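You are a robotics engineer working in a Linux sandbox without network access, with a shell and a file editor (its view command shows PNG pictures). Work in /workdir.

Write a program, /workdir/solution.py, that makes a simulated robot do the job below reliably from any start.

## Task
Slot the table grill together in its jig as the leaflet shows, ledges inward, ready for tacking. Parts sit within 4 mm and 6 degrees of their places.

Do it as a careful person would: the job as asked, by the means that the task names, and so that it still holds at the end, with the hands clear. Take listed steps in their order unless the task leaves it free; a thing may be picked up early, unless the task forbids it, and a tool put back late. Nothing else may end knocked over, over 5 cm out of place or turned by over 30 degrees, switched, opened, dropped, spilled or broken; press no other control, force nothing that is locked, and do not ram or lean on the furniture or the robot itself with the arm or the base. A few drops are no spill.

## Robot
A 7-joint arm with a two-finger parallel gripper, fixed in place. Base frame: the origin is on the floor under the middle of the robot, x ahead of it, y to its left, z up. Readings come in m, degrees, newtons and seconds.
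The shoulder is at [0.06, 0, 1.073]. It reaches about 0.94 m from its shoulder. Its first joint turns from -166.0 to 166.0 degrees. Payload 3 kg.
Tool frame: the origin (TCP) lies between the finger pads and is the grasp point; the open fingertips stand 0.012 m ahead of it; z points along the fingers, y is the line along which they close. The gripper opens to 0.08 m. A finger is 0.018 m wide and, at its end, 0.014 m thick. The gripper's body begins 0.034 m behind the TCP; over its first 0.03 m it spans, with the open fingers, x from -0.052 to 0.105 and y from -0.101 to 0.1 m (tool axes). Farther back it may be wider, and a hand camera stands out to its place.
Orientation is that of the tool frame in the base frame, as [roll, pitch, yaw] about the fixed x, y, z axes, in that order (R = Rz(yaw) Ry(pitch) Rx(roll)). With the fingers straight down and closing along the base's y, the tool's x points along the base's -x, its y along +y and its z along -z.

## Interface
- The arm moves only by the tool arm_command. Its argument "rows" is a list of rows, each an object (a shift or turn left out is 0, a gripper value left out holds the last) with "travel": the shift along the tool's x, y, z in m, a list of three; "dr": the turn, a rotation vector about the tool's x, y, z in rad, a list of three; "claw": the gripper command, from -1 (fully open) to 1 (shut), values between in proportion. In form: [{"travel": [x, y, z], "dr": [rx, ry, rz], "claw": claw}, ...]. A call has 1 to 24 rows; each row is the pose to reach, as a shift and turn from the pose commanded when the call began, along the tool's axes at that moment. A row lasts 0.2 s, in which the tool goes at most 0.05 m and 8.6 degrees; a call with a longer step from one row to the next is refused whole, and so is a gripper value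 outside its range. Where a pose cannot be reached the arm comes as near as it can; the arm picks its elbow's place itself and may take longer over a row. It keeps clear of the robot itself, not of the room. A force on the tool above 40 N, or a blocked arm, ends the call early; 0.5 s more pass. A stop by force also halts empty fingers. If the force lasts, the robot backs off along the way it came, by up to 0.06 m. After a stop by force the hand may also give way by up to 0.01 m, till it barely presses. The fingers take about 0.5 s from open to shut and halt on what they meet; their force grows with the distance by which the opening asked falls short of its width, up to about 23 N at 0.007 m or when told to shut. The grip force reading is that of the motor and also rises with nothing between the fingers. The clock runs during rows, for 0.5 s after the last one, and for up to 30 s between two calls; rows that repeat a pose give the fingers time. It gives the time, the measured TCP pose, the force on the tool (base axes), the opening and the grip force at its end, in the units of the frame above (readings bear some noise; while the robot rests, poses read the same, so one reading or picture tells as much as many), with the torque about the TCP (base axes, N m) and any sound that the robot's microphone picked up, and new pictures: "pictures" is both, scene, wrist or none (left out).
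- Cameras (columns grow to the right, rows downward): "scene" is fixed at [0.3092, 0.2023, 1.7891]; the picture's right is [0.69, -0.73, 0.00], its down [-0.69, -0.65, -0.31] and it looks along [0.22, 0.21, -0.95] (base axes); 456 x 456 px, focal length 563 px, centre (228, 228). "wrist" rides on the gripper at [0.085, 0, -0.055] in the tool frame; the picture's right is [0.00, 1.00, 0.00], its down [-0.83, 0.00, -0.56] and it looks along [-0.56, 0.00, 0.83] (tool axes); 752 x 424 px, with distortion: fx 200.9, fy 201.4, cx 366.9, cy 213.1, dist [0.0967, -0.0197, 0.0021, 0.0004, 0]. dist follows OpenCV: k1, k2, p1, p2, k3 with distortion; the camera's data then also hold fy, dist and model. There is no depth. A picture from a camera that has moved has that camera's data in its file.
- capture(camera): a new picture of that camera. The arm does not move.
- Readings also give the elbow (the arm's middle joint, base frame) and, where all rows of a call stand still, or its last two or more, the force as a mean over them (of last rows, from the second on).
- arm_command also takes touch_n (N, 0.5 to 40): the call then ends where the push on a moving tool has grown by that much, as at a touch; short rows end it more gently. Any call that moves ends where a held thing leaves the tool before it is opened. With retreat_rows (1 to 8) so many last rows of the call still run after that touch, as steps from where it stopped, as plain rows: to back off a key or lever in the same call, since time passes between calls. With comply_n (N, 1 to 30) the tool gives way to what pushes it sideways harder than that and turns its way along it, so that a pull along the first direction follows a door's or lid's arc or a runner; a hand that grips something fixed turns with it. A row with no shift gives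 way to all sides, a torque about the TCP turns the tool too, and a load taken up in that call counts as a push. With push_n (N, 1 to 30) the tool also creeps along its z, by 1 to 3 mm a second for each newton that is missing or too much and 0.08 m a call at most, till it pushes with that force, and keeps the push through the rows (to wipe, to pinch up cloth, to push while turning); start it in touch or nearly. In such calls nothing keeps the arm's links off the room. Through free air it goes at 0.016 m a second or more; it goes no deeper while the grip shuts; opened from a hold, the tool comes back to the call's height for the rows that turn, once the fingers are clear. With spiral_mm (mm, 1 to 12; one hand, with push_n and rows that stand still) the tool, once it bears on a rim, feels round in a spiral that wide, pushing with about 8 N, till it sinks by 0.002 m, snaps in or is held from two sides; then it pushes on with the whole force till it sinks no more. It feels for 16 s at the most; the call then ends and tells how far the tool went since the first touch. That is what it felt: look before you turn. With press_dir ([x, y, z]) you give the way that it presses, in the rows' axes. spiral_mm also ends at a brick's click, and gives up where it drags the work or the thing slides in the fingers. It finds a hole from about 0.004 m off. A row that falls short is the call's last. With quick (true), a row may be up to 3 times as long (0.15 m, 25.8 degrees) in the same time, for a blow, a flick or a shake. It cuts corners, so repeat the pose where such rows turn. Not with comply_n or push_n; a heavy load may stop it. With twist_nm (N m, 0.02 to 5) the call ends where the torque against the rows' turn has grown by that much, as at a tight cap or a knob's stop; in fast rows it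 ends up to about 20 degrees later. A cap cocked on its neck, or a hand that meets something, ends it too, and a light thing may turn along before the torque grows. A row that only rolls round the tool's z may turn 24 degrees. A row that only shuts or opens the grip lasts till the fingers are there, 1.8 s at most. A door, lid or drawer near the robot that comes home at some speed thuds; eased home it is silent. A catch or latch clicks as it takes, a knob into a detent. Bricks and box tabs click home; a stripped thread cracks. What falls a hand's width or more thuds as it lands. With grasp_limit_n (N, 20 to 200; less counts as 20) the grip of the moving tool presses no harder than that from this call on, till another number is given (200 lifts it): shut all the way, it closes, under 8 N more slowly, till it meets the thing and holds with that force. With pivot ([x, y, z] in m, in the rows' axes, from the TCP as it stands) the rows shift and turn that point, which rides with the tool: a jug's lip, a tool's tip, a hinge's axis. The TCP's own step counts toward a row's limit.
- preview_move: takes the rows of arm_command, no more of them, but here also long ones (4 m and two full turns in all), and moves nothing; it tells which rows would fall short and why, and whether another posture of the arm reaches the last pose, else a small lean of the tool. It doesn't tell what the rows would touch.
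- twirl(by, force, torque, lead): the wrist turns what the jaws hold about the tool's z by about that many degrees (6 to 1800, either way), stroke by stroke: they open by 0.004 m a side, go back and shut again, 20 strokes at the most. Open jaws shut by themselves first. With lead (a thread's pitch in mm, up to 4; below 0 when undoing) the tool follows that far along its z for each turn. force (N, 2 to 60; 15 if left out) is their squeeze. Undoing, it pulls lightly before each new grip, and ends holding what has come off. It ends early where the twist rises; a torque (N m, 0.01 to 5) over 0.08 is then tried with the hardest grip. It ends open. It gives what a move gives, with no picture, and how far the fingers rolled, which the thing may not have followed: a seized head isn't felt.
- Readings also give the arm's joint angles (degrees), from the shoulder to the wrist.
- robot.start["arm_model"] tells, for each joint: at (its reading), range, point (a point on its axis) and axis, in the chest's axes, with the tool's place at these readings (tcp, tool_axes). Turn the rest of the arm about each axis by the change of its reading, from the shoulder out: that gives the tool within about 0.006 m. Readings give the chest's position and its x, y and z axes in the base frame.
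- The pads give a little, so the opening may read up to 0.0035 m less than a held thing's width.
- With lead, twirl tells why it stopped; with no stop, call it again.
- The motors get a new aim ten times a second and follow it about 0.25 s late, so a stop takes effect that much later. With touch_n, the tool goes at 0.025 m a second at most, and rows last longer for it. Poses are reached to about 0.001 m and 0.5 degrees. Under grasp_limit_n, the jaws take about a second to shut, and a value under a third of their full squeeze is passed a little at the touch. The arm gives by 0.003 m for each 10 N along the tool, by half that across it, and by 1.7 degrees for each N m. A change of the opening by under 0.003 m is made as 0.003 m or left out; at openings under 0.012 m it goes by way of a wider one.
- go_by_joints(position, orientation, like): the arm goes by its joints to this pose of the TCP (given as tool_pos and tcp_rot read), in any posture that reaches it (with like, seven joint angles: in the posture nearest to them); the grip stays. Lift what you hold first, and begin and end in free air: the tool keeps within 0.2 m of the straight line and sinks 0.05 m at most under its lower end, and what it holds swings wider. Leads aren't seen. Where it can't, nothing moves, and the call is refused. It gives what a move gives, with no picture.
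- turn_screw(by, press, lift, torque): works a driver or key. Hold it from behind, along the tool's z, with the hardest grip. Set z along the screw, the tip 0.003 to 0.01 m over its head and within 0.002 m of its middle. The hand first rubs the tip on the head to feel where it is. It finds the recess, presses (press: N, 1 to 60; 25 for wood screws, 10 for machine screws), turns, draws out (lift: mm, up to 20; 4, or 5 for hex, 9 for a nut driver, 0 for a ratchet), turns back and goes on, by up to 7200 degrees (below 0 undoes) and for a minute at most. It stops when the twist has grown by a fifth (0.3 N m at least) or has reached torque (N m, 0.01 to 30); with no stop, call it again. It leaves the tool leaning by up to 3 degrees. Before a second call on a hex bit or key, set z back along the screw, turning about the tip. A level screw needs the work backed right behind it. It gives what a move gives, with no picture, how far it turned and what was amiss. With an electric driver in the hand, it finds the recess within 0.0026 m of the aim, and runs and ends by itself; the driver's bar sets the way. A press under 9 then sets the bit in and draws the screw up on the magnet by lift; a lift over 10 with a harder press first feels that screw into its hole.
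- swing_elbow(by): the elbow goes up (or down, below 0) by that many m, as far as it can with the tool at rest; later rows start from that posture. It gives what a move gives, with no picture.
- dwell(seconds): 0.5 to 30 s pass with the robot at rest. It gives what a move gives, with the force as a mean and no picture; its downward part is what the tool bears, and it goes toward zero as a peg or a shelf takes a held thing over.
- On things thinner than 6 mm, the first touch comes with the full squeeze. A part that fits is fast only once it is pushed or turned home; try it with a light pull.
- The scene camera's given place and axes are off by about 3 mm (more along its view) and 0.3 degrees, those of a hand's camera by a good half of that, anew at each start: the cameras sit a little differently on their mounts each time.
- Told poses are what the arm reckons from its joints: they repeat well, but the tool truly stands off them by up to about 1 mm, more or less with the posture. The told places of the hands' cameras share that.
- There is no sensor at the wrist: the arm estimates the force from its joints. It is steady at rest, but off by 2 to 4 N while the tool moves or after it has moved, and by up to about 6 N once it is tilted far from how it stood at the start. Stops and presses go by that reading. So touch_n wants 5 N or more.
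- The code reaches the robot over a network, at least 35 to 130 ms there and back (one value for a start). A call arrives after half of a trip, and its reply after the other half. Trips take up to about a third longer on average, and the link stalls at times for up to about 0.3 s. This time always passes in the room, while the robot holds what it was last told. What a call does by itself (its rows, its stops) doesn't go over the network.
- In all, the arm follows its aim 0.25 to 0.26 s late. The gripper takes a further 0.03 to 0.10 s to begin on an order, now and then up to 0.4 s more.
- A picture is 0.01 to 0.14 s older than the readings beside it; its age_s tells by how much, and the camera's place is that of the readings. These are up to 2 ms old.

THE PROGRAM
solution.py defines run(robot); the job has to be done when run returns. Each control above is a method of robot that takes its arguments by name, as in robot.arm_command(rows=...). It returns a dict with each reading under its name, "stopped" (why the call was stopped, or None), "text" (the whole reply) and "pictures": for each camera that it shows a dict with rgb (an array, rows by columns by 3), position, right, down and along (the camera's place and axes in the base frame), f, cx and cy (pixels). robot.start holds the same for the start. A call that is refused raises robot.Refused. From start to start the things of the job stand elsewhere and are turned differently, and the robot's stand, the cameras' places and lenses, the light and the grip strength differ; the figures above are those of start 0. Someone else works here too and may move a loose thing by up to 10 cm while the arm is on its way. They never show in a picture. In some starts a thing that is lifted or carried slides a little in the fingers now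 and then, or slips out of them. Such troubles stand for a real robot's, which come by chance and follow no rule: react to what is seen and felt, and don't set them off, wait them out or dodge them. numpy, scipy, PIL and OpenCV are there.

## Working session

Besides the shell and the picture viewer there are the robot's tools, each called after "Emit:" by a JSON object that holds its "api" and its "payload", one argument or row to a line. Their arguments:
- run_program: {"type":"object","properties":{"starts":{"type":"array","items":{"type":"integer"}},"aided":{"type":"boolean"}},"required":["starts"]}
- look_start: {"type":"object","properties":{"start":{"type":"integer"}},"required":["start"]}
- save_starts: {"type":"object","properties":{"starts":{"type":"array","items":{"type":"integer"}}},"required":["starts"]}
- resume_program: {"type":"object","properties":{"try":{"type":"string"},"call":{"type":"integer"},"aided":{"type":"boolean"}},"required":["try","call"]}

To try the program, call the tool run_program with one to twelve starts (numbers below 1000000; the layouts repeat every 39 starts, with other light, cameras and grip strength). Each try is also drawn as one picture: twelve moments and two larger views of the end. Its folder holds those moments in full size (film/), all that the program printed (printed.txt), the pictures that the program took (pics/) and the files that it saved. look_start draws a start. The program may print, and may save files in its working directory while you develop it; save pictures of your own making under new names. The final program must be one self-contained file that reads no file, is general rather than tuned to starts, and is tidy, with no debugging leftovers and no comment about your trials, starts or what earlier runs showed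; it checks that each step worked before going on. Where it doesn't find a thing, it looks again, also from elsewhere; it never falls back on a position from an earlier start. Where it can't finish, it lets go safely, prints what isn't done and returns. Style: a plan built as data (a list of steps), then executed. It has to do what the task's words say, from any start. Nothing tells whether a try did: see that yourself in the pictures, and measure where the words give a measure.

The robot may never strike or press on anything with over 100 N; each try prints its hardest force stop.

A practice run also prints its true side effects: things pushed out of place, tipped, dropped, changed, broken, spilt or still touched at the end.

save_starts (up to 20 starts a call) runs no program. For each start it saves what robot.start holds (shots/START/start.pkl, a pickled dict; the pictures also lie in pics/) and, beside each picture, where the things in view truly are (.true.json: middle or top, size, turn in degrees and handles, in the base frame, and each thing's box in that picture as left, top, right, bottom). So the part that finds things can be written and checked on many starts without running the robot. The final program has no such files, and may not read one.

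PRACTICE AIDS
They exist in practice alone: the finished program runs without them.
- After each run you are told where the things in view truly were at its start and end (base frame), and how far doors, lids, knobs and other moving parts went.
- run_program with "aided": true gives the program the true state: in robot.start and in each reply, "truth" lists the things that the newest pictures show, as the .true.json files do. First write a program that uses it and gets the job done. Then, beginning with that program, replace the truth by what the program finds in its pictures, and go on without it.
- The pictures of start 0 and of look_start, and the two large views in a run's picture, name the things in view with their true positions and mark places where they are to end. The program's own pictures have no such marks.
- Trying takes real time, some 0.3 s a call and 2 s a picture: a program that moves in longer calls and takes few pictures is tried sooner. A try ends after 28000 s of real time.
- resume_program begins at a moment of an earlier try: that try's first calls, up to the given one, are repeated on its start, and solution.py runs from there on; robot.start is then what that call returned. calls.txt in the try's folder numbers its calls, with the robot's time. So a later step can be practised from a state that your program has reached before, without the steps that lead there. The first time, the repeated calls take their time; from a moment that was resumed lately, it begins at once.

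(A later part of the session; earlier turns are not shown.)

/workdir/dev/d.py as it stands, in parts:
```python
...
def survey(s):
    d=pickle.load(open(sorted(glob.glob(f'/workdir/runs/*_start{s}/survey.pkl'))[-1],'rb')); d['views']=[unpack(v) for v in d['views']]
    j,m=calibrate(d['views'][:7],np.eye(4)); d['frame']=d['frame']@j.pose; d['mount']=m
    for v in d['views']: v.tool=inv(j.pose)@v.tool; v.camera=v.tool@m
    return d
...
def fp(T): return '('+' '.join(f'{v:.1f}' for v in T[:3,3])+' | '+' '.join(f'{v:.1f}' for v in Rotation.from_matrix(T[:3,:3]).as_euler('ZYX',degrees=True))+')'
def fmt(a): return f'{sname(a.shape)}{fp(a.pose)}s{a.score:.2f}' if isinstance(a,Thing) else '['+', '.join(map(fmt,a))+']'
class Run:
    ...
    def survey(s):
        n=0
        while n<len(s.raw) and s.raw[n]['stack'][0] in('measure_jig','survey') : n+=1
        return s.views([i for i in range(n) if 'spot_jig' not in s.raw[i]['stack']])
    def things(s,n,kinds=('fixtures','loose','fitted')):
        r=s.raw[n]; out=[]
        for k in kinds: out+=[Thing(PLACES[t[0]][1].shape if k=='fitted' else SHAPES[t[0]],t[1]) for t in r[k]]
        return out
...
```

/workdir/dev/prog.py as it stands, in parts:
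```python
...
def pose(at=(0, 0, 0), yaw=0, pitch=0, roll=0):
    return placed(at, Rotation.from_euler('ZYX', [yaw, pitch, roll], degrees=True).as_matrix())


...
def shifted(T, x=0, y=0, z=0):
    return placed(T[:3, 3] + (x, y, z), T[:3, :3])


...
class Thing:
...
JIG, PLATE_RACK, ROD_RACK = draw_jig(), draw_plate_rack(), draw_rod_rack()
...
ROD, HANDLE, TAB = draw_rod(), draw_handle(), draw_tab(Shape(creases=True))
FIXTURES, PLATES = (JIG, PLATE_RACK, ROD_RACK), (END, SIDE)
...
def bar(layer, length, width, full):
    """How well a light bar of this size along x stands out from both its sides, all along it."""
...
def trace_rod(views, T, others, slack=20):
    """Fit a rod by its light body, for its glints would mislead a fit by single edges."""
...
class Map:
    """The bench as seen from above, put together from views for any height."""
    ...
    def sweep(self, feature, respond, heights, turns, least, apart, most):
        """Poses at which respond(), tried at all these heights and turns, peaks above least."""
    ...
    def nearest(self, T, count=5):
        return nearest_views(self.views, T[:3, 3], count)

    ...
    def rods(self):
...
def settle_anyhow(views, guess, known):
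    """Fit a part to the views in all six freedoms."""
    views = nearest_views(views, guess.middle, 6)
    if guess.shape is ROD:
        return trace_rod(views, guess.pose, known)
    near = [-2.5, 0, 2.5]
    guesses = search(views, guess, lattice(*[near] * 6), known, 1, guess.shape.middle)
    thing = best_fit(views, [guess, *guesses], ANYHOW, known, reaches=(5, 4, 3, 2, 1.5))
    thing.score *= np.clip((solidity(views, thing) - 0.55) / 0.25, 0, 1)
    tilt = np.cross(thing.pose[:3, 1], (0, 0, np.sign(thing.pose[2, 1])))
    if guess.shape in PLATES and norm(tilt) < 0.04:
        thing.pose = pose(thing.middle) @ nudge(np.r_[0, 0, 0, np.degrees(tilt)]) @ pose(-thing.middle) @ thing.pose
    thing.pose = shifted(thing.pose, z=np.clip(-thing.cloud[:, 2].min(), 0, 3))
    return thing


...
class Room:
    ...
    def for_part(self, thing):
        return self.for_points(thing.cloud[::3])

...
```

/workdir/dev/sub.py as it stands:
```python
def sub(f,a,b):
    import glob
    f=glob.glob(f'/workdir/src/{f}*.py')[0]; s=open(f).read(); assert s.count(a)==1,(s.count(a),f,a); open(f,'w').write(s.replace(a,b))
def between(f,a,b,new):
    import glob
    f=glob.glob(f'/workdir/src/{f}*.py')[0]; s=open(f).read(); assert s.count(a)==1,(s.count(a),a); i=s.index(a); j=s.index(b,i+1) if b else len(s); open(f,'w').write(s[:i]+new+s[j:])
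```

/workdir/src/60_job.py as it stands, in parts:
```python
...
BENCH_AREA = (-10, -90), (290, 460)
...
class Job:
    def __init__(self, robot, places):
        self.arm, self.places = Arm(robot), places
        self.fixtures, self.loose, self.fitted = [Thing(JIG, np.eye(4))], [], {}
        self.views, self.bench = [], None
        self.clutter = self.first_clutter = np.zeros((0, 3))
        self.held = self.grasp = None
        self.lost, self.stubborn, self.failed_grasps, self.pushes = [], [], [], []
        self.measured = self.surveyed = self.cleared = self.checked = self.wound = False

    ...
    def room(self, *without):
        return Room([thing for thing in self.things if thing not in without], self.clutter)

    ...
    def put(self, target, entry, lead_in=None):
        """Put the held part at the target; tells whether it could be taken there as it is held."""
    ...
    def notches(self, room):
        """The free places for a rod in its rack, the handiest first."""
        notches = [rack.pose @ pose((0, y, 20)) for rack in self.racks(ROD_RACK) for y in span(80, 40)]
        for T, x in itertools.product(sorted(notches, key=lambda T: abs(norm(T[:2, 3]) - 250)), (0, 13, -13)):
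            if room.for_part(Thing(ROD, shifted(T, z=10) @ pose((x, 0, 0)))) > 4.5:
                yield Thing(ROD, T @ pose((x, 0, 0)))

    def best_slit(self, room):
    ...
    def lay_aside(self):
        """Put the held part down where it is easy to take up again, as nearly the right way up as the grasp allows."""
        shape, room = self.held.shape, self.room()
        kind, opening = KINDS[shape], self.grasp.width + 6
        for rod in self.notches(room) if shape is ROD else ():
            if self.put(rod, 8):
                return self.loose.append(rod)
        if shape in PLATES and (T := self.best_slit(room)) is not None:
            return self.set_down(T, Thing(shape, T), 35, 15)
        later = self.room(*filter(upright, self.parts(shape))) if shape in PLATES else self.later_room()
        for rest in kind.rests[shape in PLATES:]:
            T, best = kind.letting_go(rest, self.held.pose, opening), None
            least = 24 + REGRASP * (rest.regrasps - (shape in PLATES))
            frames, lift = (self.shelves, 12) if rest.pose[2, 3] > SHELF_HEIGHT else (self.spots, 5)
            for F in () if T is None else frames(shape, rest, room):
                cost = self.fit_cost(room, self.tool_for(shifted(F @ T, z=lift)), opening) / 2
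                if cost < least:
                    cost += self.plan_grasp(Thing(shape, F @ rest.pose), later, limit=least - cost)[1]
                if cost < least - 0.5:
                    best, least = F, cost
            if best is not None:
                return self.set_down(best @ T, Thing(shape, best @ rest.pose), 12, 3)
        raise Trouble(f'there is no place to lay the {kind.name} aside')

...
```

View /workdir/v/a.png

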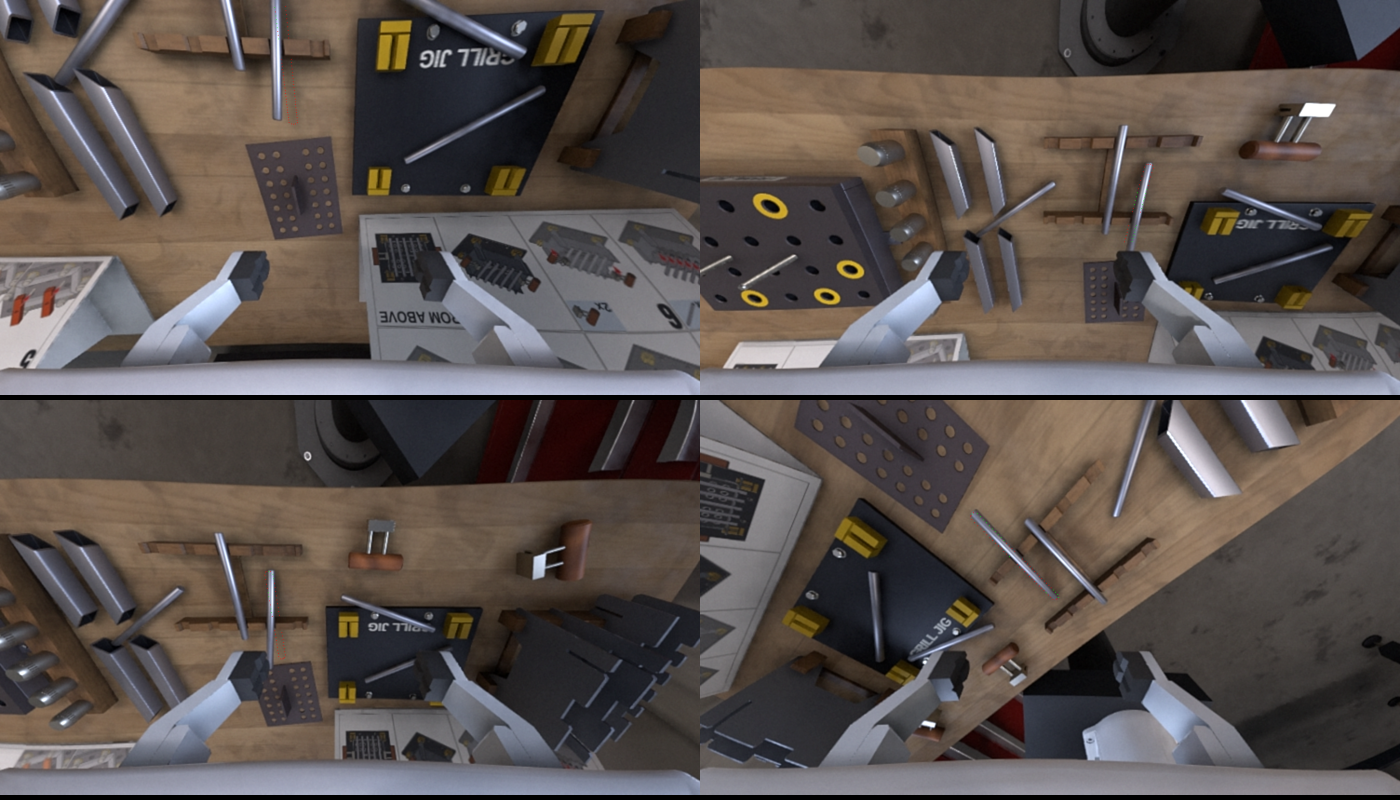

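```bash
cd /workdir; cat src/30_find.py
```

```text
# ---------------------------------------------------------------- finding things

BENCH_HEIGHT = 740


def guess_jig(view):
    """The jig's rough pose in the base frame from its four yellow blocks, or None."""
    red, green, blue = cv2.GaussianBlur(view.rgb.astype(np.float32), None, 0.8).transpose(2, 0, 1) + 4
    yellow = (green > 1.9 * blue) & (green > 0.6 * red) & (green < 1.1 * red) & (green > 25)
    rows, columns = np.nonzero(yellow)
    if len(rows) < 50:
        return None
    points = view.ground(rows, columns, BENCH_HEIGHT + 18)[:, :2]
    cells = np.round(points[norm(points, axis=1) < 1000] / 3).astype(int) + 340
    plan = np.zeros((680, 680), np.uint8)
    plan[cells[:, 1], cells[:, 0]] = 1
    plan = cv2.morphologyEx(plan, cv2.MORPH_CLOSE, np.ones((5, 5)))
    stats, middles = cv2.connectedComponentsWithStats(plan)[2:]
    blocks = (middles[(stats[:, 4] > 35) & (stats[:, 4] < 300)] - 340) * 3
    corners = np.array(list(itertools.product((70, -70), (80, -80))), float)
    best, least = None, 30
    for a, b in itertools.permutations(blocks, 2):
        T = pose(np.r_[(a + b) / 2, BENCH_HEIGHT], heading(a - b) - heading(corners[0]))
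        misses = norm(apply(T, np.c_[corners, np.zeros(4)])[:, None, :2] - blocks, axis=2).min(1)
        if misses.sum() < least and T[:2, 0] @ T[:2, 3] > 0:
            best, least = T, misses.sum()
    return best


CELL = 1.5
GLINT_HEIGHT = 2.0
RACK_FLOOR = 6
LEAST_SCORE, SURE_SCORE = 0.17, 0.55
CARD_SLOPE, CARD_WIDTH = 2.8, 250
LOW_LEVELS = [(2, 0), (8, 22)]
ALL_LEVELS = LOW_LEVELS + [(36, 46), (50, 62), (85, 270)]
ON_BENCH = (8, 8, 0.3, 0.3, 0.3, 5)
STANDING = (8, 5, 1, 3, 1, 3)


def mean(layer, length, width=CELL, x=0, y=0):
    """Means over a box of this length and width that lies (x, y) off each cell."""
    odd = [2 * int(size / CELL / 2) + 1 for size in (width, length)]
    return np.roll(cv2.blur(layer, odd), (-round(x / CELL), -round(y / CELL)), (0, 1))


def bar(layer, length, width, full):
    """How well a light bar of this size along x stands out from both its sides, all along it."""
    smooth = mean(layer, 12)
    sides = [np.min([mean(smooth, CELL, y=side * (width / 2 + k)) for k in (1, 2.5, 4)], 0) for side in (1, -1)]
    ridge = np.clip((mean(smooth, CELL, width / 2) - 1.3 * np.maximum(np.maximum(*sides), 0)) / full, -0.3, 1)
    thirds = [mean(ridge, length / 3, x=k * length / 3) for k in (-1, 0, 1)]
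    return (np.mean(thirds, 0) + np.min(thirds, 0)) / 2


def steel(layer):
    return layer[..., 2] - layer[..., 0]


def redness(layer):
    return 1 - (layer[..., 1] + 0.05) / (layer[..., 0] + 0.05)


def depth_in(outline, points):
    """How far points lie inside a convex outline."""
    inward = unit(np.roll(outline, -1, 0) - outline)[:, ::-1] * (1, -1)
    inward *= np.sign(np.sum(inward * (outline.mean(0) - outline), 1))[:, None]
    return (points @ inward.T - np.sum(inward * outline, 1)).min(-1)


def footprint(points):
    return cv2.convexHull(np.float32(points[:, :2]))[:, 0]


def solidity(views, thing):
    """The share of a thing's surface at which no view shows bare wood."""
    points = thing.cloud[::11]
    through = np.zeros(len(points), bool)
    for view in views:
        pixels, inside = view.project(points)
        columns, rows = np.round(pixels[inside]).astype(int).T
        through[inside] |= cv2.erode(view.bare, np.ones((5, 5)))[rows, columns] > 0
    return 1 - through.mean()


def trace_rod(views, T, others, slack=20):
    """Fit a rod by its light body, for its glints would mislead a fit by single edges."""
    along, across = span(99, 1.5), span(13, 0.5)
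    body = abs(along) < 70
    masks = [view.covered([thing for thing in others if thing.shape in (ROD, HANDLE)]) for view in views]
    for reach in (5, 4, 3, 2):
        normal, pull = np.diag([1, 0.05, 0.05, 100, 0.05, 0.05]), np.zeros(6)
        profile, cover = np.zeros(len(along)), np.full(len(along), 1e-3)
        for view, mask in zip(views, masks):
            axis = apply(T, np.outer(along, (1, 0, 0)))
            side = unit(np.cross(T[:3, 0], T[:3, 3] - view.eye))
            pixels, inside = view.project(axis[:, None] + across[:, None] * side)
            pixels = pixels.astype(np.float32)
            inside = (inside & (cv2.remap(mask, pixels, None, cv2.INTER_NEAREST) == 0))[:, 10:-10].all(1)
            for plate in (thing for thing in others if thing.shape in (*PLATES, CHARCOAL)):
                inside &= ~hidden(axis + 6 * unit(view.eye - axis), view.eye, plate.mesh)
            strip = np.sqrt(np.clip(steel(view.tint(pixels)), 0.03, 0.8))
            rise = np.roll(strip, -3, 1) - np.roll(strip, 3, 1)
            left, right = np.roll(rise, 10, 1), -np.roll(rise, -10, 1)
            sharpness = inside * (150 / norm(axis - view.eye, axis=1)) ** 2
            ridge = np.minimum(strip[:, 26] - strip[:, 10:17].min(1), strip[:, 26] - strip[:, 36:43].min(1))
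            profile, cover = profile + sharpness * np.clip(ridge / 0.2, 0, 1), cover + sharpness
            for piece in np.array_split(np.flatnonzero(body), 7):
                if inside[piece].all():
                    match = np.sqrt(np.maximum(left[piece].mean(0), 0) * np.maximum(right[piece].mean(0), 0))
                    match = (match * (abs(across) <= reach)) ** 4
                    weight = min(match.max() ** 0.25 / 0.2, 1) * sharpness[piece].mean()
                    row = screw(axis[piece].mean(0)[None], side[None], T)[0]
                    normal += weight * np.outer(row, row)
                    pull += weight * row * (match @ across) / (match.sum() + 1e-12)
        step = np.linalg.solve(normal, pull)
        seen = profile / cover
        shifts = span(slack, 0.25)
        evidence = (seen - np.median(seen[body]) / 2) * (cover > 0.05)
        fits = np.clip((75 - abs(along - shifts[:, None])) / 3 + 0.5, 0, 1) @ evidence
        step[0] = shifts[np.argmax(fits - 0.01 * abs(shifts))]
        T = T @ nudge(step)
    T = level_rod(shifted(T, z=-GLINT_HEIGHT * (len(views) > 1)))
    return Thing(ROD, level_rod(centre_rod(views, T, others, 16)), seen[body].mean())


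def centre_rod(views, T, others, reach):
    """Put a rod right along its axis, by the first sharp break in its shading toward either end."""
    along, shifts, turn = np.arange(66 - reach, 80 + reach, 0.25), span(reach, 0.25), np.radians(span(45, 7.5))
    total = -0.005 * abs(shifts)
    for view, end in itertools.product(views, (1, -1)):
        facing = unit(apply(inv(T), view.eye) * (0, 1, 1))
        ring = 5 * (np.outer(np.cos(turn), facing) + np.outer(np.sin(turn), np.cross((1, 0, 0), facing)))
        points = apply(T, np.outer(end * along, (1, 0, 0))[:, None] + ring)
        pixels, inside = view.project(points)
        seen = inside.all(1) & ~np.any([hidden(points[:, 6], view.eye, thing.mesh) for thing in (view.fingers, *others)], 0)
        scale = max(norm(np.diff(view.project(apply(T, np.outer((74 * end, 75 * end), (1, 0, 0))))[0], axis=0)), 0.01)
        half = int(np.clip(round(3.6 / scale), 2, 12))
        seen = ndimage.minimum_filter1d(seen, 2 * half + 5)
        strip = np.sqrt(cv2.remap(view.colour, pixels.astype(np.float32), None, cv2.INTER_LINEAR) + 5)
        strip = np.pad(ndimage.gaussian_filter1d(strip, half / 2, 0), ((half, half), (0, 0), (0, 0)), 'edge')
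        step = norm(strip[2 * half:] - strip[:-2 * half], axis=2).mean(1) * seen
        step /= step + 1.3
        earlier = np.r_[np.full(2 * half, step[0]), np.maximum.accumulate(step)[:-2 * half]]
        evidence = np.where(seen, step - earlier - 0.15, np.minimum(0.2 - earlier, 0))
        if abs(unit(apply(inv(T), view.eye) - (75 * end, 0, 0))[0]) > 0.85:
            evidence = ndimage.maximum_filter1d(evidence, 57)
        total += min(scale, 2) * np.interp(74.4 + end * shifts, along, evidence)
    return T @ pose((shifts[np.argmax(total)], 0, 0))


def level_rod(T):
    """The same rod with its y axis level, and no lower than the bench."""
    T = pose(T[:3, 3], heading(T[:3, 0]), -np.degrees(np.arcsin(T[2, 0])))
    return shifted(T, z=max(0, 5 * T[2, 2] + 75 * abs(T[2, 0]) - T[2, 3]))


def nearest_views(views, point, count):
    return sorted((view for view in views if view.project(point)[1]), key=lambda view: norm(view.eye - point))[:count]


def upright(part):
    return part.pose[2, 2] > 0.99


def apart(parts, things, bench):
    """Of these parts, the surest first, those that are well seen, rest on something and are in nothing else."""
    kept = []
    for part in sorted(parts, key=lambda part: -part.score):
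        tree = cKDTree(np.vstack([thing.cloud for thing in (*things, *kept)]))
        gaps, gaps_lifted = (tree.query(part.cloud[::3] + (0, 0, lift))[0] for lift in (0, 2.5))
        twin = any(other.shape is part.shape and cKDTree(other.cloud).query(part.cloud[::9])[0].mean() < 5
                   for other in (*things, *kept))
        sunk = part.cloud[:, 2].min() < -4 or min(np.mean(gaps < 1.5), np.mean(gaps_lifted < 1.5)) > 0.2
        rests = (part.cloud[:, 2].min() < 30 or gaps.min() < 5) and depth_in(bench, part.middle[:2]) > -5
        least = 0.5 if part.shape is ROD else LEAST_SCORE if upright(part) else 0.42
        if part.score > least and rests and not twin and not sunk:
            kept.append(part)
    return kept


def slits(rack):
    """The poses of plates that stand in the rack."""
    return [rack.pose @ pose((0, y, RACK_FLOOR)) for y in SLITS]


class Map:
    """The bench as seen from above, put together from views for any height."""

    def __init__(self, views, middle, half, known=(), see_through=FIXTURES):
        self.views, self.known, self.layers = views, known, {}
        self.cells = np.dstack(np.meshgrid(*(m + span(h, CELL) for m, h in zip(middle, half)), indexing='ij'))
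        self.masks = [view.covered([thing for thing in known if thing.shape not in see_through]) for view in views]

    def samples(self, height):
        """For each view the pixels of the cells at this height, and how much the view counts there."""
        points = np.dstack([self.cells, np.full(self.cells.shape[:2], height)])
        for view, mask in zip(self.views, self.masks):
            pixels, inside = view.project(points)
            pixels = pixels.astype(np.float32)
            inside &= cv2.remap(mask, pixels, None, cv2.INTER_NEAREST) == 0
            sharpness = (200 * (view.eye[2] - height) / np.sum((points - view.eye) ** 2, 2)) ** 4
            yield view, pixels, (inside * sharpness).astype(np.float32)

    def layer(self, height):
        if height not in self.layers:
            total, weights = np.float32(1e-6), np.float32(1e-6)
            for view, pixels, weight in self.samples(height):
                total = total + view.tint(pixels) * weight[..., None]
                weights = weights + weight
            self.layers[height] = total / weights[..., None]
        return self.layers[height]

    def sightings(self, height):
        """The cells at this height through which some view sees bare wood, and those where one sees else."""
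        bare = other = False
        for view, pixels, weight in self.samples(height):
            wood = cv2.remap(view.bare, pixels, None, cv2.INTER_NEAREST) > 0
            bare, other = bare | wood & (weight > 0.002), other | ~wood & (weight > 0.0002)
        return bare, other

    def bench(self):
        """The corners of the bench top, to which the jig is bolted square."""
        red, green, blue = self.layer(0).transpose(2, 0, 1)
        wood = (green > 0.55) & (green > 0.9 * red) & (blue < 1.2 * red)
        (near, far), (right, left) = (np.flatnonzero(count > count.max() / 4)[[0, -1]]
                                      for count in (wood.sum(1), wood.sum(0)))
        return self.cells[[near, near, far, far], [right, left, left, right]]

    def clutter(self, bench, levels):
        """Points on whatever else stands on the bench; levels pairs heights to look at with heights to assume."""
        filled, heights = depth_in(bench, self.cells) > 6, np.zeros(self.cells.shape[:2])
        for outline in (footprint(thing.cloud) for thing in self.known if thing.shape is PLATE_RACK):
            filled &= np.array([depth_in(outline, row) < -20 for row in self.cells])
        for level, top in levels:
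            bare, other = self.sightings(level)
            filled &= ~bare & (other | (level > 20))
            cores = cv2.morphologyEx(filled.astype(np.uint8), cv2.MORPH_OPEN, np.ones((5, 5)))
            filled &= cv2.dilate(cores, np.ones((5, 5) if level < 20 else (1, 1))) > 0
            heights[filled] = top
        for outline in cv2.findContours(np.uint8(heights > 40), cv2.RETR_EXTERNAL, cv2.CHAIN_APPROX_SIMPLE)[0]:
            if CELL * np.ptp(outline[:, 0, 0]) > CARD_WIDTH:
                card = cv2.fillConvexPoly(np.zeros(heights.shape, np.uint8), cv2.convexHull(outline), 1) > 0
                heights[card] = CARD_SLOPE * CELL * np.cumsum(card, 0)[card] + 3
        points = [lifted(self.cells[::2, ::2][heights[::2, ::2] > 0], 'xy', 12)]
        for level in (4, 12, *range(21, 270, 8)):
            solid = (heights >= level).astype(np.uint8)
            rim = self.cells[solid > cv2.erode(solid, np.ones((3, 3)))]
            points.append(lifted(rim[::1 if level < 25 else 3], 'xy', level))
        return np.vstack(points)

    def sweep(self, feature, respond, heights, turns, least, apart, most):
        """Poses at which respond(), tried at all these heights and turns, peaks above least."""
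        shape = self.cells.shape[:2]
        size = int(np.hypot(*shape))
        best, found = np.zeros(shape, np.float32), np.zeros((*shape, 2))
        for height in heights:
            layer = feature(self.layer(height))
            for turn in turns:
                warp = cv2.getRotationMatrix2D((shape[1] / 2, shape[0] / 2), -turn, 1)
                warp[:, 2] += (size - shape[1]) / 2, (size - shape[0]) / 2
                response = cv2.warpAffine(respond(cv2.warpAffine(layer, warp, (size, size))), warp, shape[::-1],
                                          flags=cv2.INTER_LINEAR | cv2.WARP_INVERSE_MAP)
                found[response > best] = height, turn
                best = np.maximum(best, response)
        poses = []
        while best.max() > least and len(poses) < most:
            cell = np.unravel_index(np.argmax(best), shape)
            poses.append(pose(np.r_[self.cells[cell], found[cell][0]], found[cell][1]))
            best[(abs((self.cells - self.cells[cell]) @ poses[-1][:2, :2]) < apart).all(2)] = 0
        return poses

    def nearest(self, T, count=5):
        return nearest_views(self.views, T[:3, 3], count)

    def settle(self, guesses, steps, spread):
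        """The best fit around these guesses, marked down where bare wood shows through steel."""
        views = self.nearest(guesses[0].pose)
        guesses = [better for guess in guesses for better in search(views, guess, steps, self.known)]
        thing = best_fit(views, guesses, spread, self.known, reaches=(3, 2, 1.5))
        if thing.shape is not ROD_RACK:
            thing.score *= np.clip((solidity(views, thing) - 0.55) / 0.25, 0, 1)
        return thing

    def rods(self):
        rods = []
        for T in self.sweep(steel, lambda layer: bar(layer, 150, 10, 0.3), (5, 11, 17, 22), range(0, 180, 3),
                            0.22, (100, 9), 10):
            rod = trace_rod(self.nearest(T, 7), T, [*self.known, *rods])
            if rod.score > 0.5:
                rods.append(rod)
        return rods

    def handles(self):
        def feature(layer):
            return np.dstack([np.clip((redness(layer) - 0.1) / 0.12, 0, 1), np.clip(steel(layer) / 0.2, 0, 1)])

        def respond(layer):
            red, grey = layer[..., 0].copy(), layer[..., 1].copy()
            ends = mean(red, 14, 10, 44, 46) + mean(red, 14, 10, 44, -46)
            return (mean(red, 16, 66, 44) - ends - mean(red, 6, 66, 25)) * (0.6 + 0.4 * mean(grey, 34, 26, 11))

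        steps = lattice(span(6, 1.5), span(6, 1.5), rz=span(9, 3))
        poses = self.sweep(feature, respond, [14], range(0, 360, 6), 0.45, (110, 45), 4)
        return [self.settle([Thing(HANDLE, shifted(T, z=-14))], steps, ON_BENCH) for T in poses]

    def charcoal_plates(self):
        def respond(layer):
            rim = [mean(layer, 140, 6, y=side * 51) - mean(layer, 140, 6, y=side * 62) for side in (1, -1)]
            rim += [mean(layer, 6, 100, side * 71) - mean(layer, 6, 100, side * 82) for side in (1, -1)]
            return np.mean(rim, 0) * mean(layer, 130, 24)

        steps = lattice(span(4.5, 1.5), span(4.5, 1.5), rz=span(4, 1))
        poses = self.sweep(lambda layer: np.clip(steel(layer) / 0.2, 0, 1), respond, [3], range(0, 180, 4),
                           0.35, (90, 90), 2)
        return [self.settle([Thing(CHARCOAL, shifted(T, z=-3))], steps, ON_BENCH) for T in poses]

    def plate_racks(self):
        """The plate rack, found by the light top edge of a plate that stands in it."""
        plates = []
        for shape in (END, SIDE):
            length, height = np.ptp(shape.cloud, axis=0)[[0, 2]]
            for T in self.sweep(steel, lambda layer: bar(layer, length, 3, 0.15), [RACK_FLOOR + height],
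                                range(0, 180, 3), 0.15, (150, 15), 10):
                if solidity(self.nearest(T), Thing(shape, shifted(T, z=-height))) > 0.6:
                    plates.append(self.standing(shape, shifted(T, z=-height)))
        racks = []
        for plate in sorted(plates, key=lambda plate: -plate.score)[:1]:
            for slit in SLITS:
                guess = Thing(PLATE_RACK, pose(apply(plate.pose, (0, -slit, 0)) * (1, 1, 0), heading(plate.pose[:, 0])))
                guess.score = np.mean([max(self.standing(shape, T).score for shape in (END, SIDE)) for T in slits(guess)])
                racks.append(guess)
        return racks

    def standing(self, shape, T):
        steps = lattice(span(36, 1.5), span(3, 1.5), rz=span(1, 1))
        return self.settle([Thing(shape, T @ pose(yaw=turn)) for turn in (0, 180)[:1 + (shape is END)]], steps, STANDING)

    @cached_property
    def racked_plates(self):
        """For each slit of the rack the plate that fits there best."""
        return [max((self.standing(shape, T) for shape in (END, SIDE)), key=lambda plate: plate.score)
                for rack in self.known if rack.shape is PLATE_RACK for T in slits(rack)]

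    def rod_racks(self):
        def respond(layer):
            return np.minimum(*(mean(layer, 9, 175, x) - (mean(layer, 6, 175, x - 12) + mean(layer, 6, 175, x + 12)) / 2
                                for x in (55, -55)))

        steps = lattice(span(4.5, 1.5), span(15, 1.5), rz=span(2, 1))
        poses = self.sweep(lambda layer: np.clip(redness(layer) / 0.1, 0, 1), respond, [17], range(0, 180, 3),
                           0.2, (150, 150), 2)
        return [self.settle([Thing(ROD_RACK, shifted(T, z=-17))], steps, ON_BENCH) for T in poses]

    def find(self, shape):
        """The things of this shape that lie or stand as they are meant to, the surest first."""
        finders = {ROD: self.rods, HANDLE: self.handles, CHARCOAL: self.charcoal_plates, ROD_RACK: self.rod_racks,
                   PLATE_RACK: self.plate_racks}
        things = finders[shape]() if shape in finders else self.racked_plates
        return sorted((thing for thing in things if thing.shape is shape and thing.score > LEAST_SCORE),
                      key=lambda thing: -thing.score)
```

```bash
cd /workdir/dev; cat > c_.py <<'EOF'
from d import *
r=Run('038_start328'); V=r.survey(); th=[t for t in r.things(17) if t.shape in (*PLATES,JIG,PLATE_RACK)]
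m=Map(V,*BENCH_AREA,th); rods=[]
for T in m.sweep(steel, lambda layer: bar(layer, 150, 10, 0.3), (5, 11, 17, 22), range(0, 180, 3),0.22, (100, 9), 10):
    t=time.time(); views=m.nearest(T,7); o=[*th,*rods]
    a=[trace_rod(views,T@pose(pitch=k),o) for k in (0,10,-10)]
    b=[trace_rod(views,x.pose,o) for x in a]
    print(fp(T),fmt(a),'\n      ',fmt(b),round(time.time()-t,1))
    if a[0].score>0.9: rods.append(a[0])
EOF
python c_.py | sed 's/ROD//g; s/ 0.0)/)/g; s/ -0.0)/)/g'
```

```text
(-127.0 -234.0 17.0 | 0.0 0.0) [(-125.0 -234.0 19.9 | -0.3 0.1)s1.00, (-125.1 -234.0 19.9 | -0.3 0.1)s1.00, (-125.2 -234.0 19.9 | -0.3 0.1)s1.00] 
       [(-125.2 -234.0 19.9 | -0.3 0.1)s1.00, (-125.1 -234.0 19.9 | -0.3 0.1)s1.00, (-125.2 -234.0 19.9 | -0.3 0.1)s1.00] 1.0
(-82.0 -369.0 5.0 | 126.0 0.0) [(-79.4 -372.1 5.1 | 126.5 -0.1)s0.99, (-79.5 -372.0 5.1 | 126.5 -0.1)s0.99, (-79.5 -372.1 5.1 | 126.5 -0.1)s0.99] 
       [(-79.4 -372.1 5.1 | 126.5 -0.1)s0.99, (-79.5 -372.0 5.1 | 126.5 -0.1)s0.99, (-79.5 -372.1 5.1 | 126.5 -0.1)s0.99] 1.1
(-89.5 -21.0 17.0 | 69.0 0.0) [(-89.2 -20.6 12.9 | 68.9 0.1)s1.00, (-89.2 -20.7 12.9 | 68.9 0.1)s1.00, (-89.1 -20.6 12.9 | 68.9 0.1)s1.00] 
       [(-89.2 -20.6 12.9 | 68.9 0.1)s1.00, (-89.2 -20.7 12.9 | 68.9 0.1)s1.00, (-89.1 -20.6 12.9 | 68.9 0.1)s1.00] 1.1
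(6.5 18.0 17.0 | 120.0 0.0) [(6.8 17.3 12.7 | 120.0 0.1)s1.00, (6.8 17.2 12.7 | 120.0 0.1)s1.00, (6.8 17.2 12.7 | 120.0 0.1)s1.00] 
       [(6.8 17.3 12.7 | 120.0 0.1)s1.00, (6.8 17.2 12.7 | 120.0 0.1)s1.00, (6.8 17.2 12.7 | 120.0 0.1)s1.00] 1.1
(-77.5 -187.5 5.0 | 0.0 0.0) [(-75.7 -189.8 8.6 | -0.6 2.5)s0.52, (-85.3 -189.4 12.2 | 0.2 4.9)s0.51, (-77.4 -191.3 13.0 | -2.6 -3.7)s0.57] 
       [(-78.7 -193.1 18.5 | -4.4 -8.9)s0.82, (-79.0 -193.3 19.1 | -4.9 -10.1)s0.98, (-79.0 -193.4 19.7 | -5.2 -11.3)s1.00] 1.1
(-79.0 -196.5 11.0 | 171.0 0.0) [(-78.9 -193.4 19.8 | 174.8 11.3)s1.00, (-78.9 -193.4 19.9 | 174.8 11.3)s1.00, (-78.7 -193.4 19.6 | 174.8 11.2)s1.00] 
       [(-78.9 -193.4 19.6 | 174.8 11.3)s1.00, (-78.9 -193.4 19.6 | 174.8 11.3)s1.00, (-78.9 -193.4 19.6 | 174.8 11.3)s1.00] 1.2
```

```bash
cd /workdir/dev; cat > a_.py <<'EOF'
from sub import *
sub('30','''def centre_rod(views''','''def fit_rod(views, T, others):
    """Trace a rod, and anew from there for as long as a doubtful fit gets better."""
    rod = trace_rod(views, T, others)
    while 0.3 < rod.score < 0.9 and (again := trace_rod(views, rod.pose, others)).score > rod.score + 0.03:
        rod = again
    return rod


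def centre_rod(views''')
sub('30',"rod = trace_rod(self.nearest(T, 7), T, [*self.known, *rods])","rod = fit_rod(self.nearest(T, 7), T, [*self.known, *rods])")
sub('35',"return trace_rod(views, guess.pose, known)","return fit_rod(views, guess.pose, known)")
sub('60','''            if room.for_part(Thing(ROD, shifted(T, z=10) @ pose((x, 0, 0)))) > 4.5:
                yield Thing(ROD, T @ pose((x, 0, 0)))
''','''            free = room.for_part(Thing(ROD, shifted(T, z=10) @ pose((x, 0, 0)))) > 4.5
            if free and all(norm(T[:3, 3] - rod.at) > 20 for rod in self.blocked):
                yield Thing(ROD, T @ pose((x, 0, 0)))
''')
sub('60','''            if self.put(rod, 8):
                return self.loose.append(rod)
''','''            self.blocked.append(rod)
            done = self.put(rod, 8)
            self.blocked.pop()
            if done:
                return self.loose.append(rod)
''')
sub('60',"self.lost, self.stubborn, self.failed_grasps, self.pushes = [], [], [], []","self.lost, self.stubborn, self.blocked, self.failed_grasps, self.pushes = [], [], [], [], []")
EOF
python a_.py; ./build.sh t_log.py 2>&1 | tail -1; cat build.sh; cat resume.py | head -40
```

```text
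2309 solution.py
#!/bin/bash
# build.sh [tail.py]: solution.py from src parts (+ optional development tail)
cd /workdir; cat src/*.py > dev/prog.py
cat dev/prog.py $1 > solution.py
python -m py_compile solution.py && wc -l solution.py
"""resume.py run view [extra tail] : build solution.py so that it goes on from that view of an earlier try"""
import sys,pickle,base64,zlib,subprocess,numpy as np
run,n=sys.argv[1],int(sys.argv[2]); d=pickle.load(open(f'/workdir/runs/{run}/views.pkl','rb')); r=d['views'][n]
st={k:r[k] for k in ('frame','mount','fixtures','loose','fitted','lost')}
st.update(bench=d['bench'],clutter=np.float16(r['clutter']),first_clutter=np.float16(r['first_clutter']),surveyed='survey' not in r['stack'])
calls=[l.split() for l in open(f'/workdir/runs/{run}/calls.txt')]
call=min((c for c in calls if c[0].isdigit()),key=lambda c:abs(float(c[1])-r['t']))
tail=open('/workdir/dev/t_log.py').read()+f'''
import base64,zlib
_S=pickle.loads(zlib.decompress(base64.b64decode({base64.b64encode(zlib.compress(pickle.dumps(st)))!r})))
_init2=Job.__init__
def init2(j,*a):
    _init2(j,*a); T=lambda L:[Thing(SHAPES[t[0]],*t[1:]) for t in L]
    j.arm.frame,j.arm.mount,j.bench=_S['frame'],_S['mount'],_S['bench']; j.clutter,j.first_clutter=np.float64(_S['clutter']),np.float64(_S['first_clutter'])
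    j.fixtures,j.loose,j.lost=T(_S['fixtures']),T(_S['loose']),T(_S['lost']); j.fitted={{j.places[i]:Thing(j.places[i].shape,P) for i,P in _S['fitted']}}
    j.measured=j.cleared=True; j.surveyed=_S['surveyed']
Job.__init__=init2
'''+''.join(open(f).read() if f.endswith('.py') else f+'\n' for f in sys.argv[3:])
open('/workdir/dev/t_tmp.py','w').write(tail); subprocess.run(['/workdir/dev/build.sh','dev/t_tmp.py']); print(run,'call',call,r['stack'])
```

```bash
cd /workdir/dev; python resume.py 038_start322 93
```

```text
2410 solution.py
038_start322 call ['280', '674.6', 's', 'arm_command'] ['fit', 'take', 'locate']
```

Emit:
{"api": "resume_program", "payload": {
  "try": "038_start322",
  "call": 280
}}

```text
start 322: the program ran to its end; ended at 1939 s after 477 calls; force stops 1, the hardest at 41 N; side effects: none; picture: runs/039_start322/film.png
truly, at the start (base frame, m): end plate middle [0.322, 0.604, 0.798], turned 45.0 degrees; side plate middle [0.26, 0.666, 0.778], turned 45.0 degrees; grill handle middle [0.227, 0.495, 0.752], turned 133.0 degrees; end plate middle [0.353, 0.573, 0.798], turned 45.0 degrees; side plate middle [0.291, 0.636, 0.778], turned 45.0 degrees; grill handle middle [0.378, 0.317, 0.752], turned -46.0 degrees; charcoal plate middle [0.69, 0.353, 0.754], turned 145.0 degrees; grill rod middle [0.517, 0.511, 0.756], turned -84.0 degrees; grill rod middle [0.534, 0.244, 0.76], turned 45.0 degrees; grill rod middle [0.405, 0.437, 0.758], turned 163.0 degrees; grill rod middle [0.639, 0.099, 0.745], turned 48.0 degrees; grill rod middle [0.629, 0.143, 0.745], turned 45.0 degrees; short mitred tube middle [0.651, 0.084, 0.75], turned 46.0 degrees; short mitred tube middle [0.699, 0.057, 0.75], turned 45.0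 degrees; locating peg middle [0.721, -0.007, 0.772], turned -45.0 degrees
truly, at the end (base frame, m): end plate middle [0.432, 0.522, 0.8], turned -135.0 degrees; side plate middle [0.3, 0.719, 0.769], turned 114.0 degrees; grill handle middle [0.227, 0.495, 0.752], turned 133.0 degrees; end plate middle [0.537, 0.418, 0.8], turned 45.0 degrees; side plate middle [0.526, 0.512, 0.82], turned 135.0 degrees; grill handle middle [0.378, 0.317, 0.752], turned -46.0 degrees; charcoal plate middle [0.69, 0.353, 0.754], turned 145.0 degrees; grill rod middle [0.59, 0.188, 0.76], turned -135.0 degrees; grill rod middle [0.534, 0.244, 0.76], turned 45.0 degrees; grill rod middle [0.562, 0.215, 0.76], turned 45.0 degrees; grill rod middle [0.639, 0.099, 0.745], turned 48.0 degrees; grill rod middle [0.629, 0.143, 0.745], turned 45.0 degrees; short mitred tube middle [0.651, 0.084, 0.75], turned 46.0 degrees; long mitred tube middle [0.786, 0.218, 0.75], turned 45.0 degrees; short mitred tube middle [0.699, 0.057, 0.75], turned 45.0 degrees; long mitred tube middle [0.823, 0.181, 0.75], turned 45.0 degrees
fit the near side plate: the arm was stopped (stopped in row 8: the force on the tool passed its limit at 41 N (the readings are from after the stop); the commanded pose is now the measured one)
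empty the hand: the part slipped out of the fingers
fit the near side plate: no side plate was found
fit the near side plate: no side plate was found
fit the near side plate: no side plate was found
fit the near side plate: no side plate was found
fit the near side plate: no side plate was found
fit the near side plate: no side plate was found
fit the near side plate: no side plate was found
fit the near side plate: no side plate was found
fit the near side plate: no side plate was found
fit the near side plate: no side plate was found
fit the near side plate: no side plate was found
fit the near side plate: no side plate was found
fit the near side plate: no side plate was found
Not done: fit the near side plate, fit the charcoal plate, fit rod 1, fit rod 2, fit rod 3, fit rod 4, fit rod 5, fit the right handle, fit the left handle
time 1939.3 cpu 924 views 228 calls 477
```

```bash
cd /workdir; grep -n -m1 -A95 'plan_push' runs/039_start322/log.txt | grep -v "look [0-9]" | cut -d- -f2- | cut -c1-165 | head -80
```

```text
97.4 -0.0 90.0)s0.69 room inf
 680.0 c4     plan_push -> [(-15.4 311.7 21.0 | -90.0 0.0 180.0), [ 0. 50.  0.], True]  cpu 4
 680.0 c4     push SIDE(10.5 236.6 7.2 | -97.4 -0.0 90.0)s0.69 (-15.4 311.7 21.0 | -90.0 0.0 180.0) [ 0. 50.  0.] True
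 699.0 c5         . 13 tool(-14.8 311.5 43.0 | 89.9 0.0 0.1) F [-0.9, 0.5, 0.8] gap 0.0 26.3N J [74, 50, 0, 86, 0, 43, -61]
 700.7 c6         . 6 tool(-15.7 311.7 23.9 | 89.9 0.0 0.1) F [0.0, -0.4, 0.3] gap 0.0 26.2N J [74, 52, 0, 85, 0, 41, -60]
 703.1 c7         STOP stopped in row 9: touch tool(-15.1 311.8 20.1 | 89.9 0.0 0.1) F [0.1, -0.8, 1.1] gap 0.0 []
 705.9 c8         . 11 tool(-15.0 361.2 15.5 | 89.9 0.2 -0.0) F [2.7, -0.9, 7.4] gap 0.0 26.4N J [77, 57, 0, 76, 0, 45, -57]
 707.5 c9         . 5 tool(-15.9 361.8 42.1 | 89.9 0.0 0.1) F [-0.1, -0.4, -0.4] gap 0.0 26.5N J [77, 54, 0, 78, 0, 47, -57]
 708.2 c10        . 1 tool(-14.5 360.8 45.4 | 89.9 0.0 0.1) F [-1.3, -0.9, -0.2] gap 0.0 26.6N J [77, 54, 0, 78, 0, 47, -57]
 708.2 c10    locate SIDE(10.7 285.9 7.2 | -97.4 -0.0 90.0)s0.69
 710.1 c11        . 5 tool(-15.0 361.0 134.6 | 89.9 0.0 0.1) F [-0.2, -0.5, -0.7] gap 0.0 26.4N J [76, 45, 1, 79, -1, 54, -56]
 711.9 c12        . 6 tool(34.0 282.5 145.5 | 82.9 -0.0 -0.0) F [-0.7, 0.0, 0.0] gap 79.9 0.0N J [71, 45, -1, 78, 1, 56, -58]
 714.7 c14        . 6 tool(-75.5 297.2 145.3 | 82.8 -0.1 -0.4) F [-0.6, -0.2, -0.5] gap 79.9 0.0N J [76, 29, 0, 105, 0, 44, -52]
 715.4 c15    plan_push SIDE(11.5 280.4 6.8 | -96.7 -0.0 90.0)s0.69 room 38.61
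 715.4 c15    pick SIDE(11.5 280.4 6.8 | -96.7 -0.0 90.0)s0.69 G(-70.0 9.4 32.5 | 180.0 0.0 90.0) o80 w65 a0 c11.6
 724.1 c16        . 11 tool(-11.9 354.1 70.9 | 83.3 0.1 -0.1) F [-0.3, -0.4, -0.2] gap 79.9 0.0N J [77, 51, 0, 79, 0, 49, -51]
 724.9 c17        . 1 tool(-12.9 353.2 69.8 | 83.3 0.1 -0.1) F [0.6, -1.3, -0.2] gap 79.9 0.1N J [77, 51, 0, 80, 0, 48, -51]
 725.6 c18        . 1 tool(-13.1 354.2 69.9 | 83.3 0.1 -0.1) F [0.4, -0.9, -1.2] gap 79.9 0.0N J [77, 51, 0, 79, 0, 48, -51]
 728.8 c19        . 13 tool(-12.1 353.9 19.0 | 83.3 0.1 -0.1) F [-0.6, 0.0, 1.4] gap 79.9 0.1N J [76, 57, 0, 77, 0, 45, -51]
 730.9 c20        . 8 tool(-11.9 353.7 13.6 | 83.3 0.1 -0.1) F [-1.3, -0.8, 0.1] gap 79.9 0.1N J [76, 57, 0, 76, 0, 45, -51]
 732.1 c21        . 2 tool(-11.9 353.7 13.8 | 83.2 0.1 -0.3) F [-1.3, -1.0, 0.2] gap 64.8 36.3N J [76, 57, 0, 77, 0, 44, -50]
 732.1 c21   take -> None  cpu 24
 732.1 c21   put SIDE(-60.0 0.0 48.0 | 90.0 0.0 0.0)s0.00 65 <bound method Job.mesh_side_plate of <<run_path>.Job object at 0x7fca103b5550>>
 732.1 c21    hover SIDE(-60.0 0.0 48.0 | 90.0 0.0 0.0)s0.00 65
 732.1 c21   put -> False  
 732.1 c21   lay_aside
 732.1 c21    set_down (87.0 -0.0 114.5 | -90.0 0.0 90.0) SIDE(87.0 -0.0 114.5 | -90.0 0.0 90.0)s0.00 12 3
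 751.3 c22        STOP stopped in row 8: the force on the tool passed its limit at 41 N (the readings are from after the stop) tool(-4.5 316.1 108.4 | 85.0 -1.6 1.0)
 751.3 c22    set_down !! Bumped the arm was stopped (stopped in row 8: the force on the tool passed its limit at 41 N (the readings are from after the stop); the co
 751.3 c22   lay_aside !! Bumped the arm was stopped (stopped in row 8: the force on the tool passed its limit at 41 N (the readings are from after the stop); the co
 751.3 c22  fit !! Bumped the arm was stopped (stopped in row 8: the force on the tool passed its limit at 41 N (the readings are from after the stop); the commanded
 751.3 c22  lay_aside
 751.3 c22   set_down (87.0 -0.0 114.5 | -90.0 0.0 90.0) SIDE(87.0 -0.0 114.5 | -90.0 0.0 90.0)s0.00 12 3
 771.5 c23       STOP stopped in row 7: the held thing left the tool tool(17.1 224.7 133.8 | 90.0 -0.1 0.2) F [-0.4, 0.1, 0.3] gap 0.0 []
 771.5 c23   set_down !! Slipped the part slipped out of the fingers
 771.5 c23  lay_aside !! Slipped the part slipped out of the fingers
 771.5 c23  survey
 771.5 c23   check_grill
 775.6 c24      . 17 tool(-10.5 155.3 165.1 | 0.0 10.1 -0.1) F [-0.5, 0.5, 0.3] gap 79.5 0.1N J [72, 34, -13, 94, 11, 63, 9]
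 778.2 c26      . 6 tool(59.4 229.8 164.7 | 0.2 10.2 -0.2) F [0.1, 0.1, -1.0] gap 79.5 0.2N J [71, 53, -10, 60, 11, 77, 15]
 781.0 c28      . 6 tool(129.5 154.4 165.5 | 0.0 -0.1 -0.0) F [0.1, 0.3, -0.2] gap 79.5 0.1N J [65, 56, -11, 55, 10, 68, 9]
 783.6 c30      . 6 tool(59.3 79.7 165.1 | 0.2 9.8 0.2) F [-0.1, -0.4, -0.2] gap 79.5 0.3N J [64, 43, -14, 77, 12, 69, 2]
 785.7 c32      . 3 tool(60.0 61.0 190.5 | 0.3 9.8 0.2) F [-1.0, 0.1, 0.6] gap 79.5 0.0N J [62, 41, -14, 77, 11, 72, 1]
 788.7 c34      . 8 tool(60.0 -129.8 190.4 | 0.2 9.8 0.3) F [-0.2, -0.1, -0.2] gap 79.5 0.1N J [50, 42, -18, 77, 11, 72, -14]
 791.8 c36      . 8 tool(30.0 -290.1 190.0 | 0.2 9.7 0.3) F [-0.5, -0.9, 0.0] gap 79.5 0.0N J [38, 44, -19, 73, 10, 73, -26]
 794.7 c38      . 7 tool(-30.5 -420.2 190.1 | 0.2 9.7 -0.0) F [-0.3, -0.8, 0.0] gap 79.5 0.1N J [29, 45, -23, 73, 11, 72, -38]
 797.5 c40      . 7 tool(-140.1 -329.7 190.4 | 0.1 9.7 -0.2) F [0.1, -0.4, -0.5] gap 79.5 0.0N J [41, 20, -27, 114, 5, 55, -34]
 801.0 c42      . 10 tool(-150.0 -89.7 189.9 | 0.0 9.8 -0.3) F [0.2, -1.3, 0.5] gap 79.5 0.1N J [56, 6, -17, 132, 0, 51, -7]
 804.4 c44      . 10 tool(-150.9 160.3 190.0 | 0.0 9.9 -0.1) F [0.2, 0.1, -0.8] gap 79.5 0.0N J [69, 10, -3, 125, 5, 53, 17]
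 807.5 c46      . 8 tool(-10.2 259.9 190.1 | 0.1 10.0 -0.0) F [-0.4, -0.4, -0.2] gap 79.5 0.1N J [72, 38, -3, 82, 6, 68, 21]
 810.7 c48      . 9 tool(-40.3 60.4 190.5 | 0.1 9.8 0.2) F [-0.8, 0.2, 0.1] gap 79.5 0.1N J [61, 23, -9, 106, 5, 60, 4]
 813.5 c50      . 7 tool(-40.7 -80.4 190.2 | 0.1 9.9 0.2) F [-1.3, -0.2, -0.2] gap 79.5 0.0N J [54, 22, -15, 108, 6, 59, -8]
 819.8 c52      . 23 tool(-110.0 60.8 190.2 | 135.1 10.1 -0.1) F [-0.4, 0.5, -0.9] gap 79.5 0.1N J [51, 7, 4, 134, -16, 33, -110]
 823.4 c54      . 11 tool(-110.2 -200.4 190.1 | 135.0 10.0 -0.2) F [0.2, -0.8, 0.4] gap 79.5 0.1N J [32, 8, -4, 133, -7, 29, -145]
 824.2 c55    strays SIDE [ 49.6 154.7] [SIDE(56.1 243.2 30.6 | 68.6 -0.3 -94.1)s0.13, SIDE(58.9 253.8 30.4 | 68.8 -1.7 -28.4)s0.11, SIDE(56.3 243.5 24.7 | 68.8 -12.
 824.2 c55    strays SIDE (-10, -90) [SIDE(-94.8 -490.4 -0.1 | -179.8 0.3 14.1)s0.13, SIDE(-78.9 -490.0 0.1 | 179.1 -0.7 13.9)s0.09, SIDE(-91.2 -469.0 78.0 | 2.2 -11
 824.2 c55   take_stock [v4, v5, v6, v7, v8, v9, v10, v11, v12, v13, v14, v15, v16, v17, v18, v19] -> None 
              JIG(0.0 0.0 0.0 | 0.0 0.0 0.0)s0.00
              PLATE_RACK(-20.1 228.6 0.0 | -0.0 0.0 0.0)s0.42
              ROD_RACK(-124.7 -234.3 0.4 | -0.1 -0.0 0.2)s0.36
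              END(0.0 -80.0 8.0 | 0.0 0.0 0.0)s0.00
              END(0.0 80.0 8.0 | 180.0 0.0 0.0)s0.00
              SIDE(59.7 0.1 48.6 | 90.1 -0.1 -0.0)s0.00
              ROD(-124.2 -194.4 20.4 | -0.1 0.1 -0.0)s1.00
              ROD(-124.0 -273.5 20.1 | 0.1 0.1 -0.0)s1.00
              ROD(-125.0 -234.2 20.3 | -0.1 0.0 0.0)s1.00
              ROD(-152.2 -370.7 5.6 | 2.9 0.5 0.0)s1.00
              ROD(-128.5 -332.5 5.1 | -0.3 -0.1 -0.0)s0.96
              HANDLE(-183.4 -8.5 0.7 | -90.8 -0.1 -0.1)s0.47
              HANDLE(-164.8 174.9 0.5 | 87.7 -0.3 -0.0)s0.44
              CHARCOAL(62.5 -228.3 -0.2 | 99.7 -0.1 -0.1)s0.72 cpu 65
 824.2 c55  survey -> None  cpu 68
 824.2 c55  fit SIDE(-60.0 0.0 48.0 | 90.0 0.0 0.0)s0.00
 824.2 c55  fit !! Trouble no side plate was found
 824.2 c55  survey
 824.2 c55   check_grill
 859.3 c56      . 23 tool(-10.0 154.9 165.6 | -0.1 10.0 -0.3) F [-0.7, -0.3, -0.4] gap 79.5 0.1N J [69, 33, -10, 94, 9, 62, 11]
```

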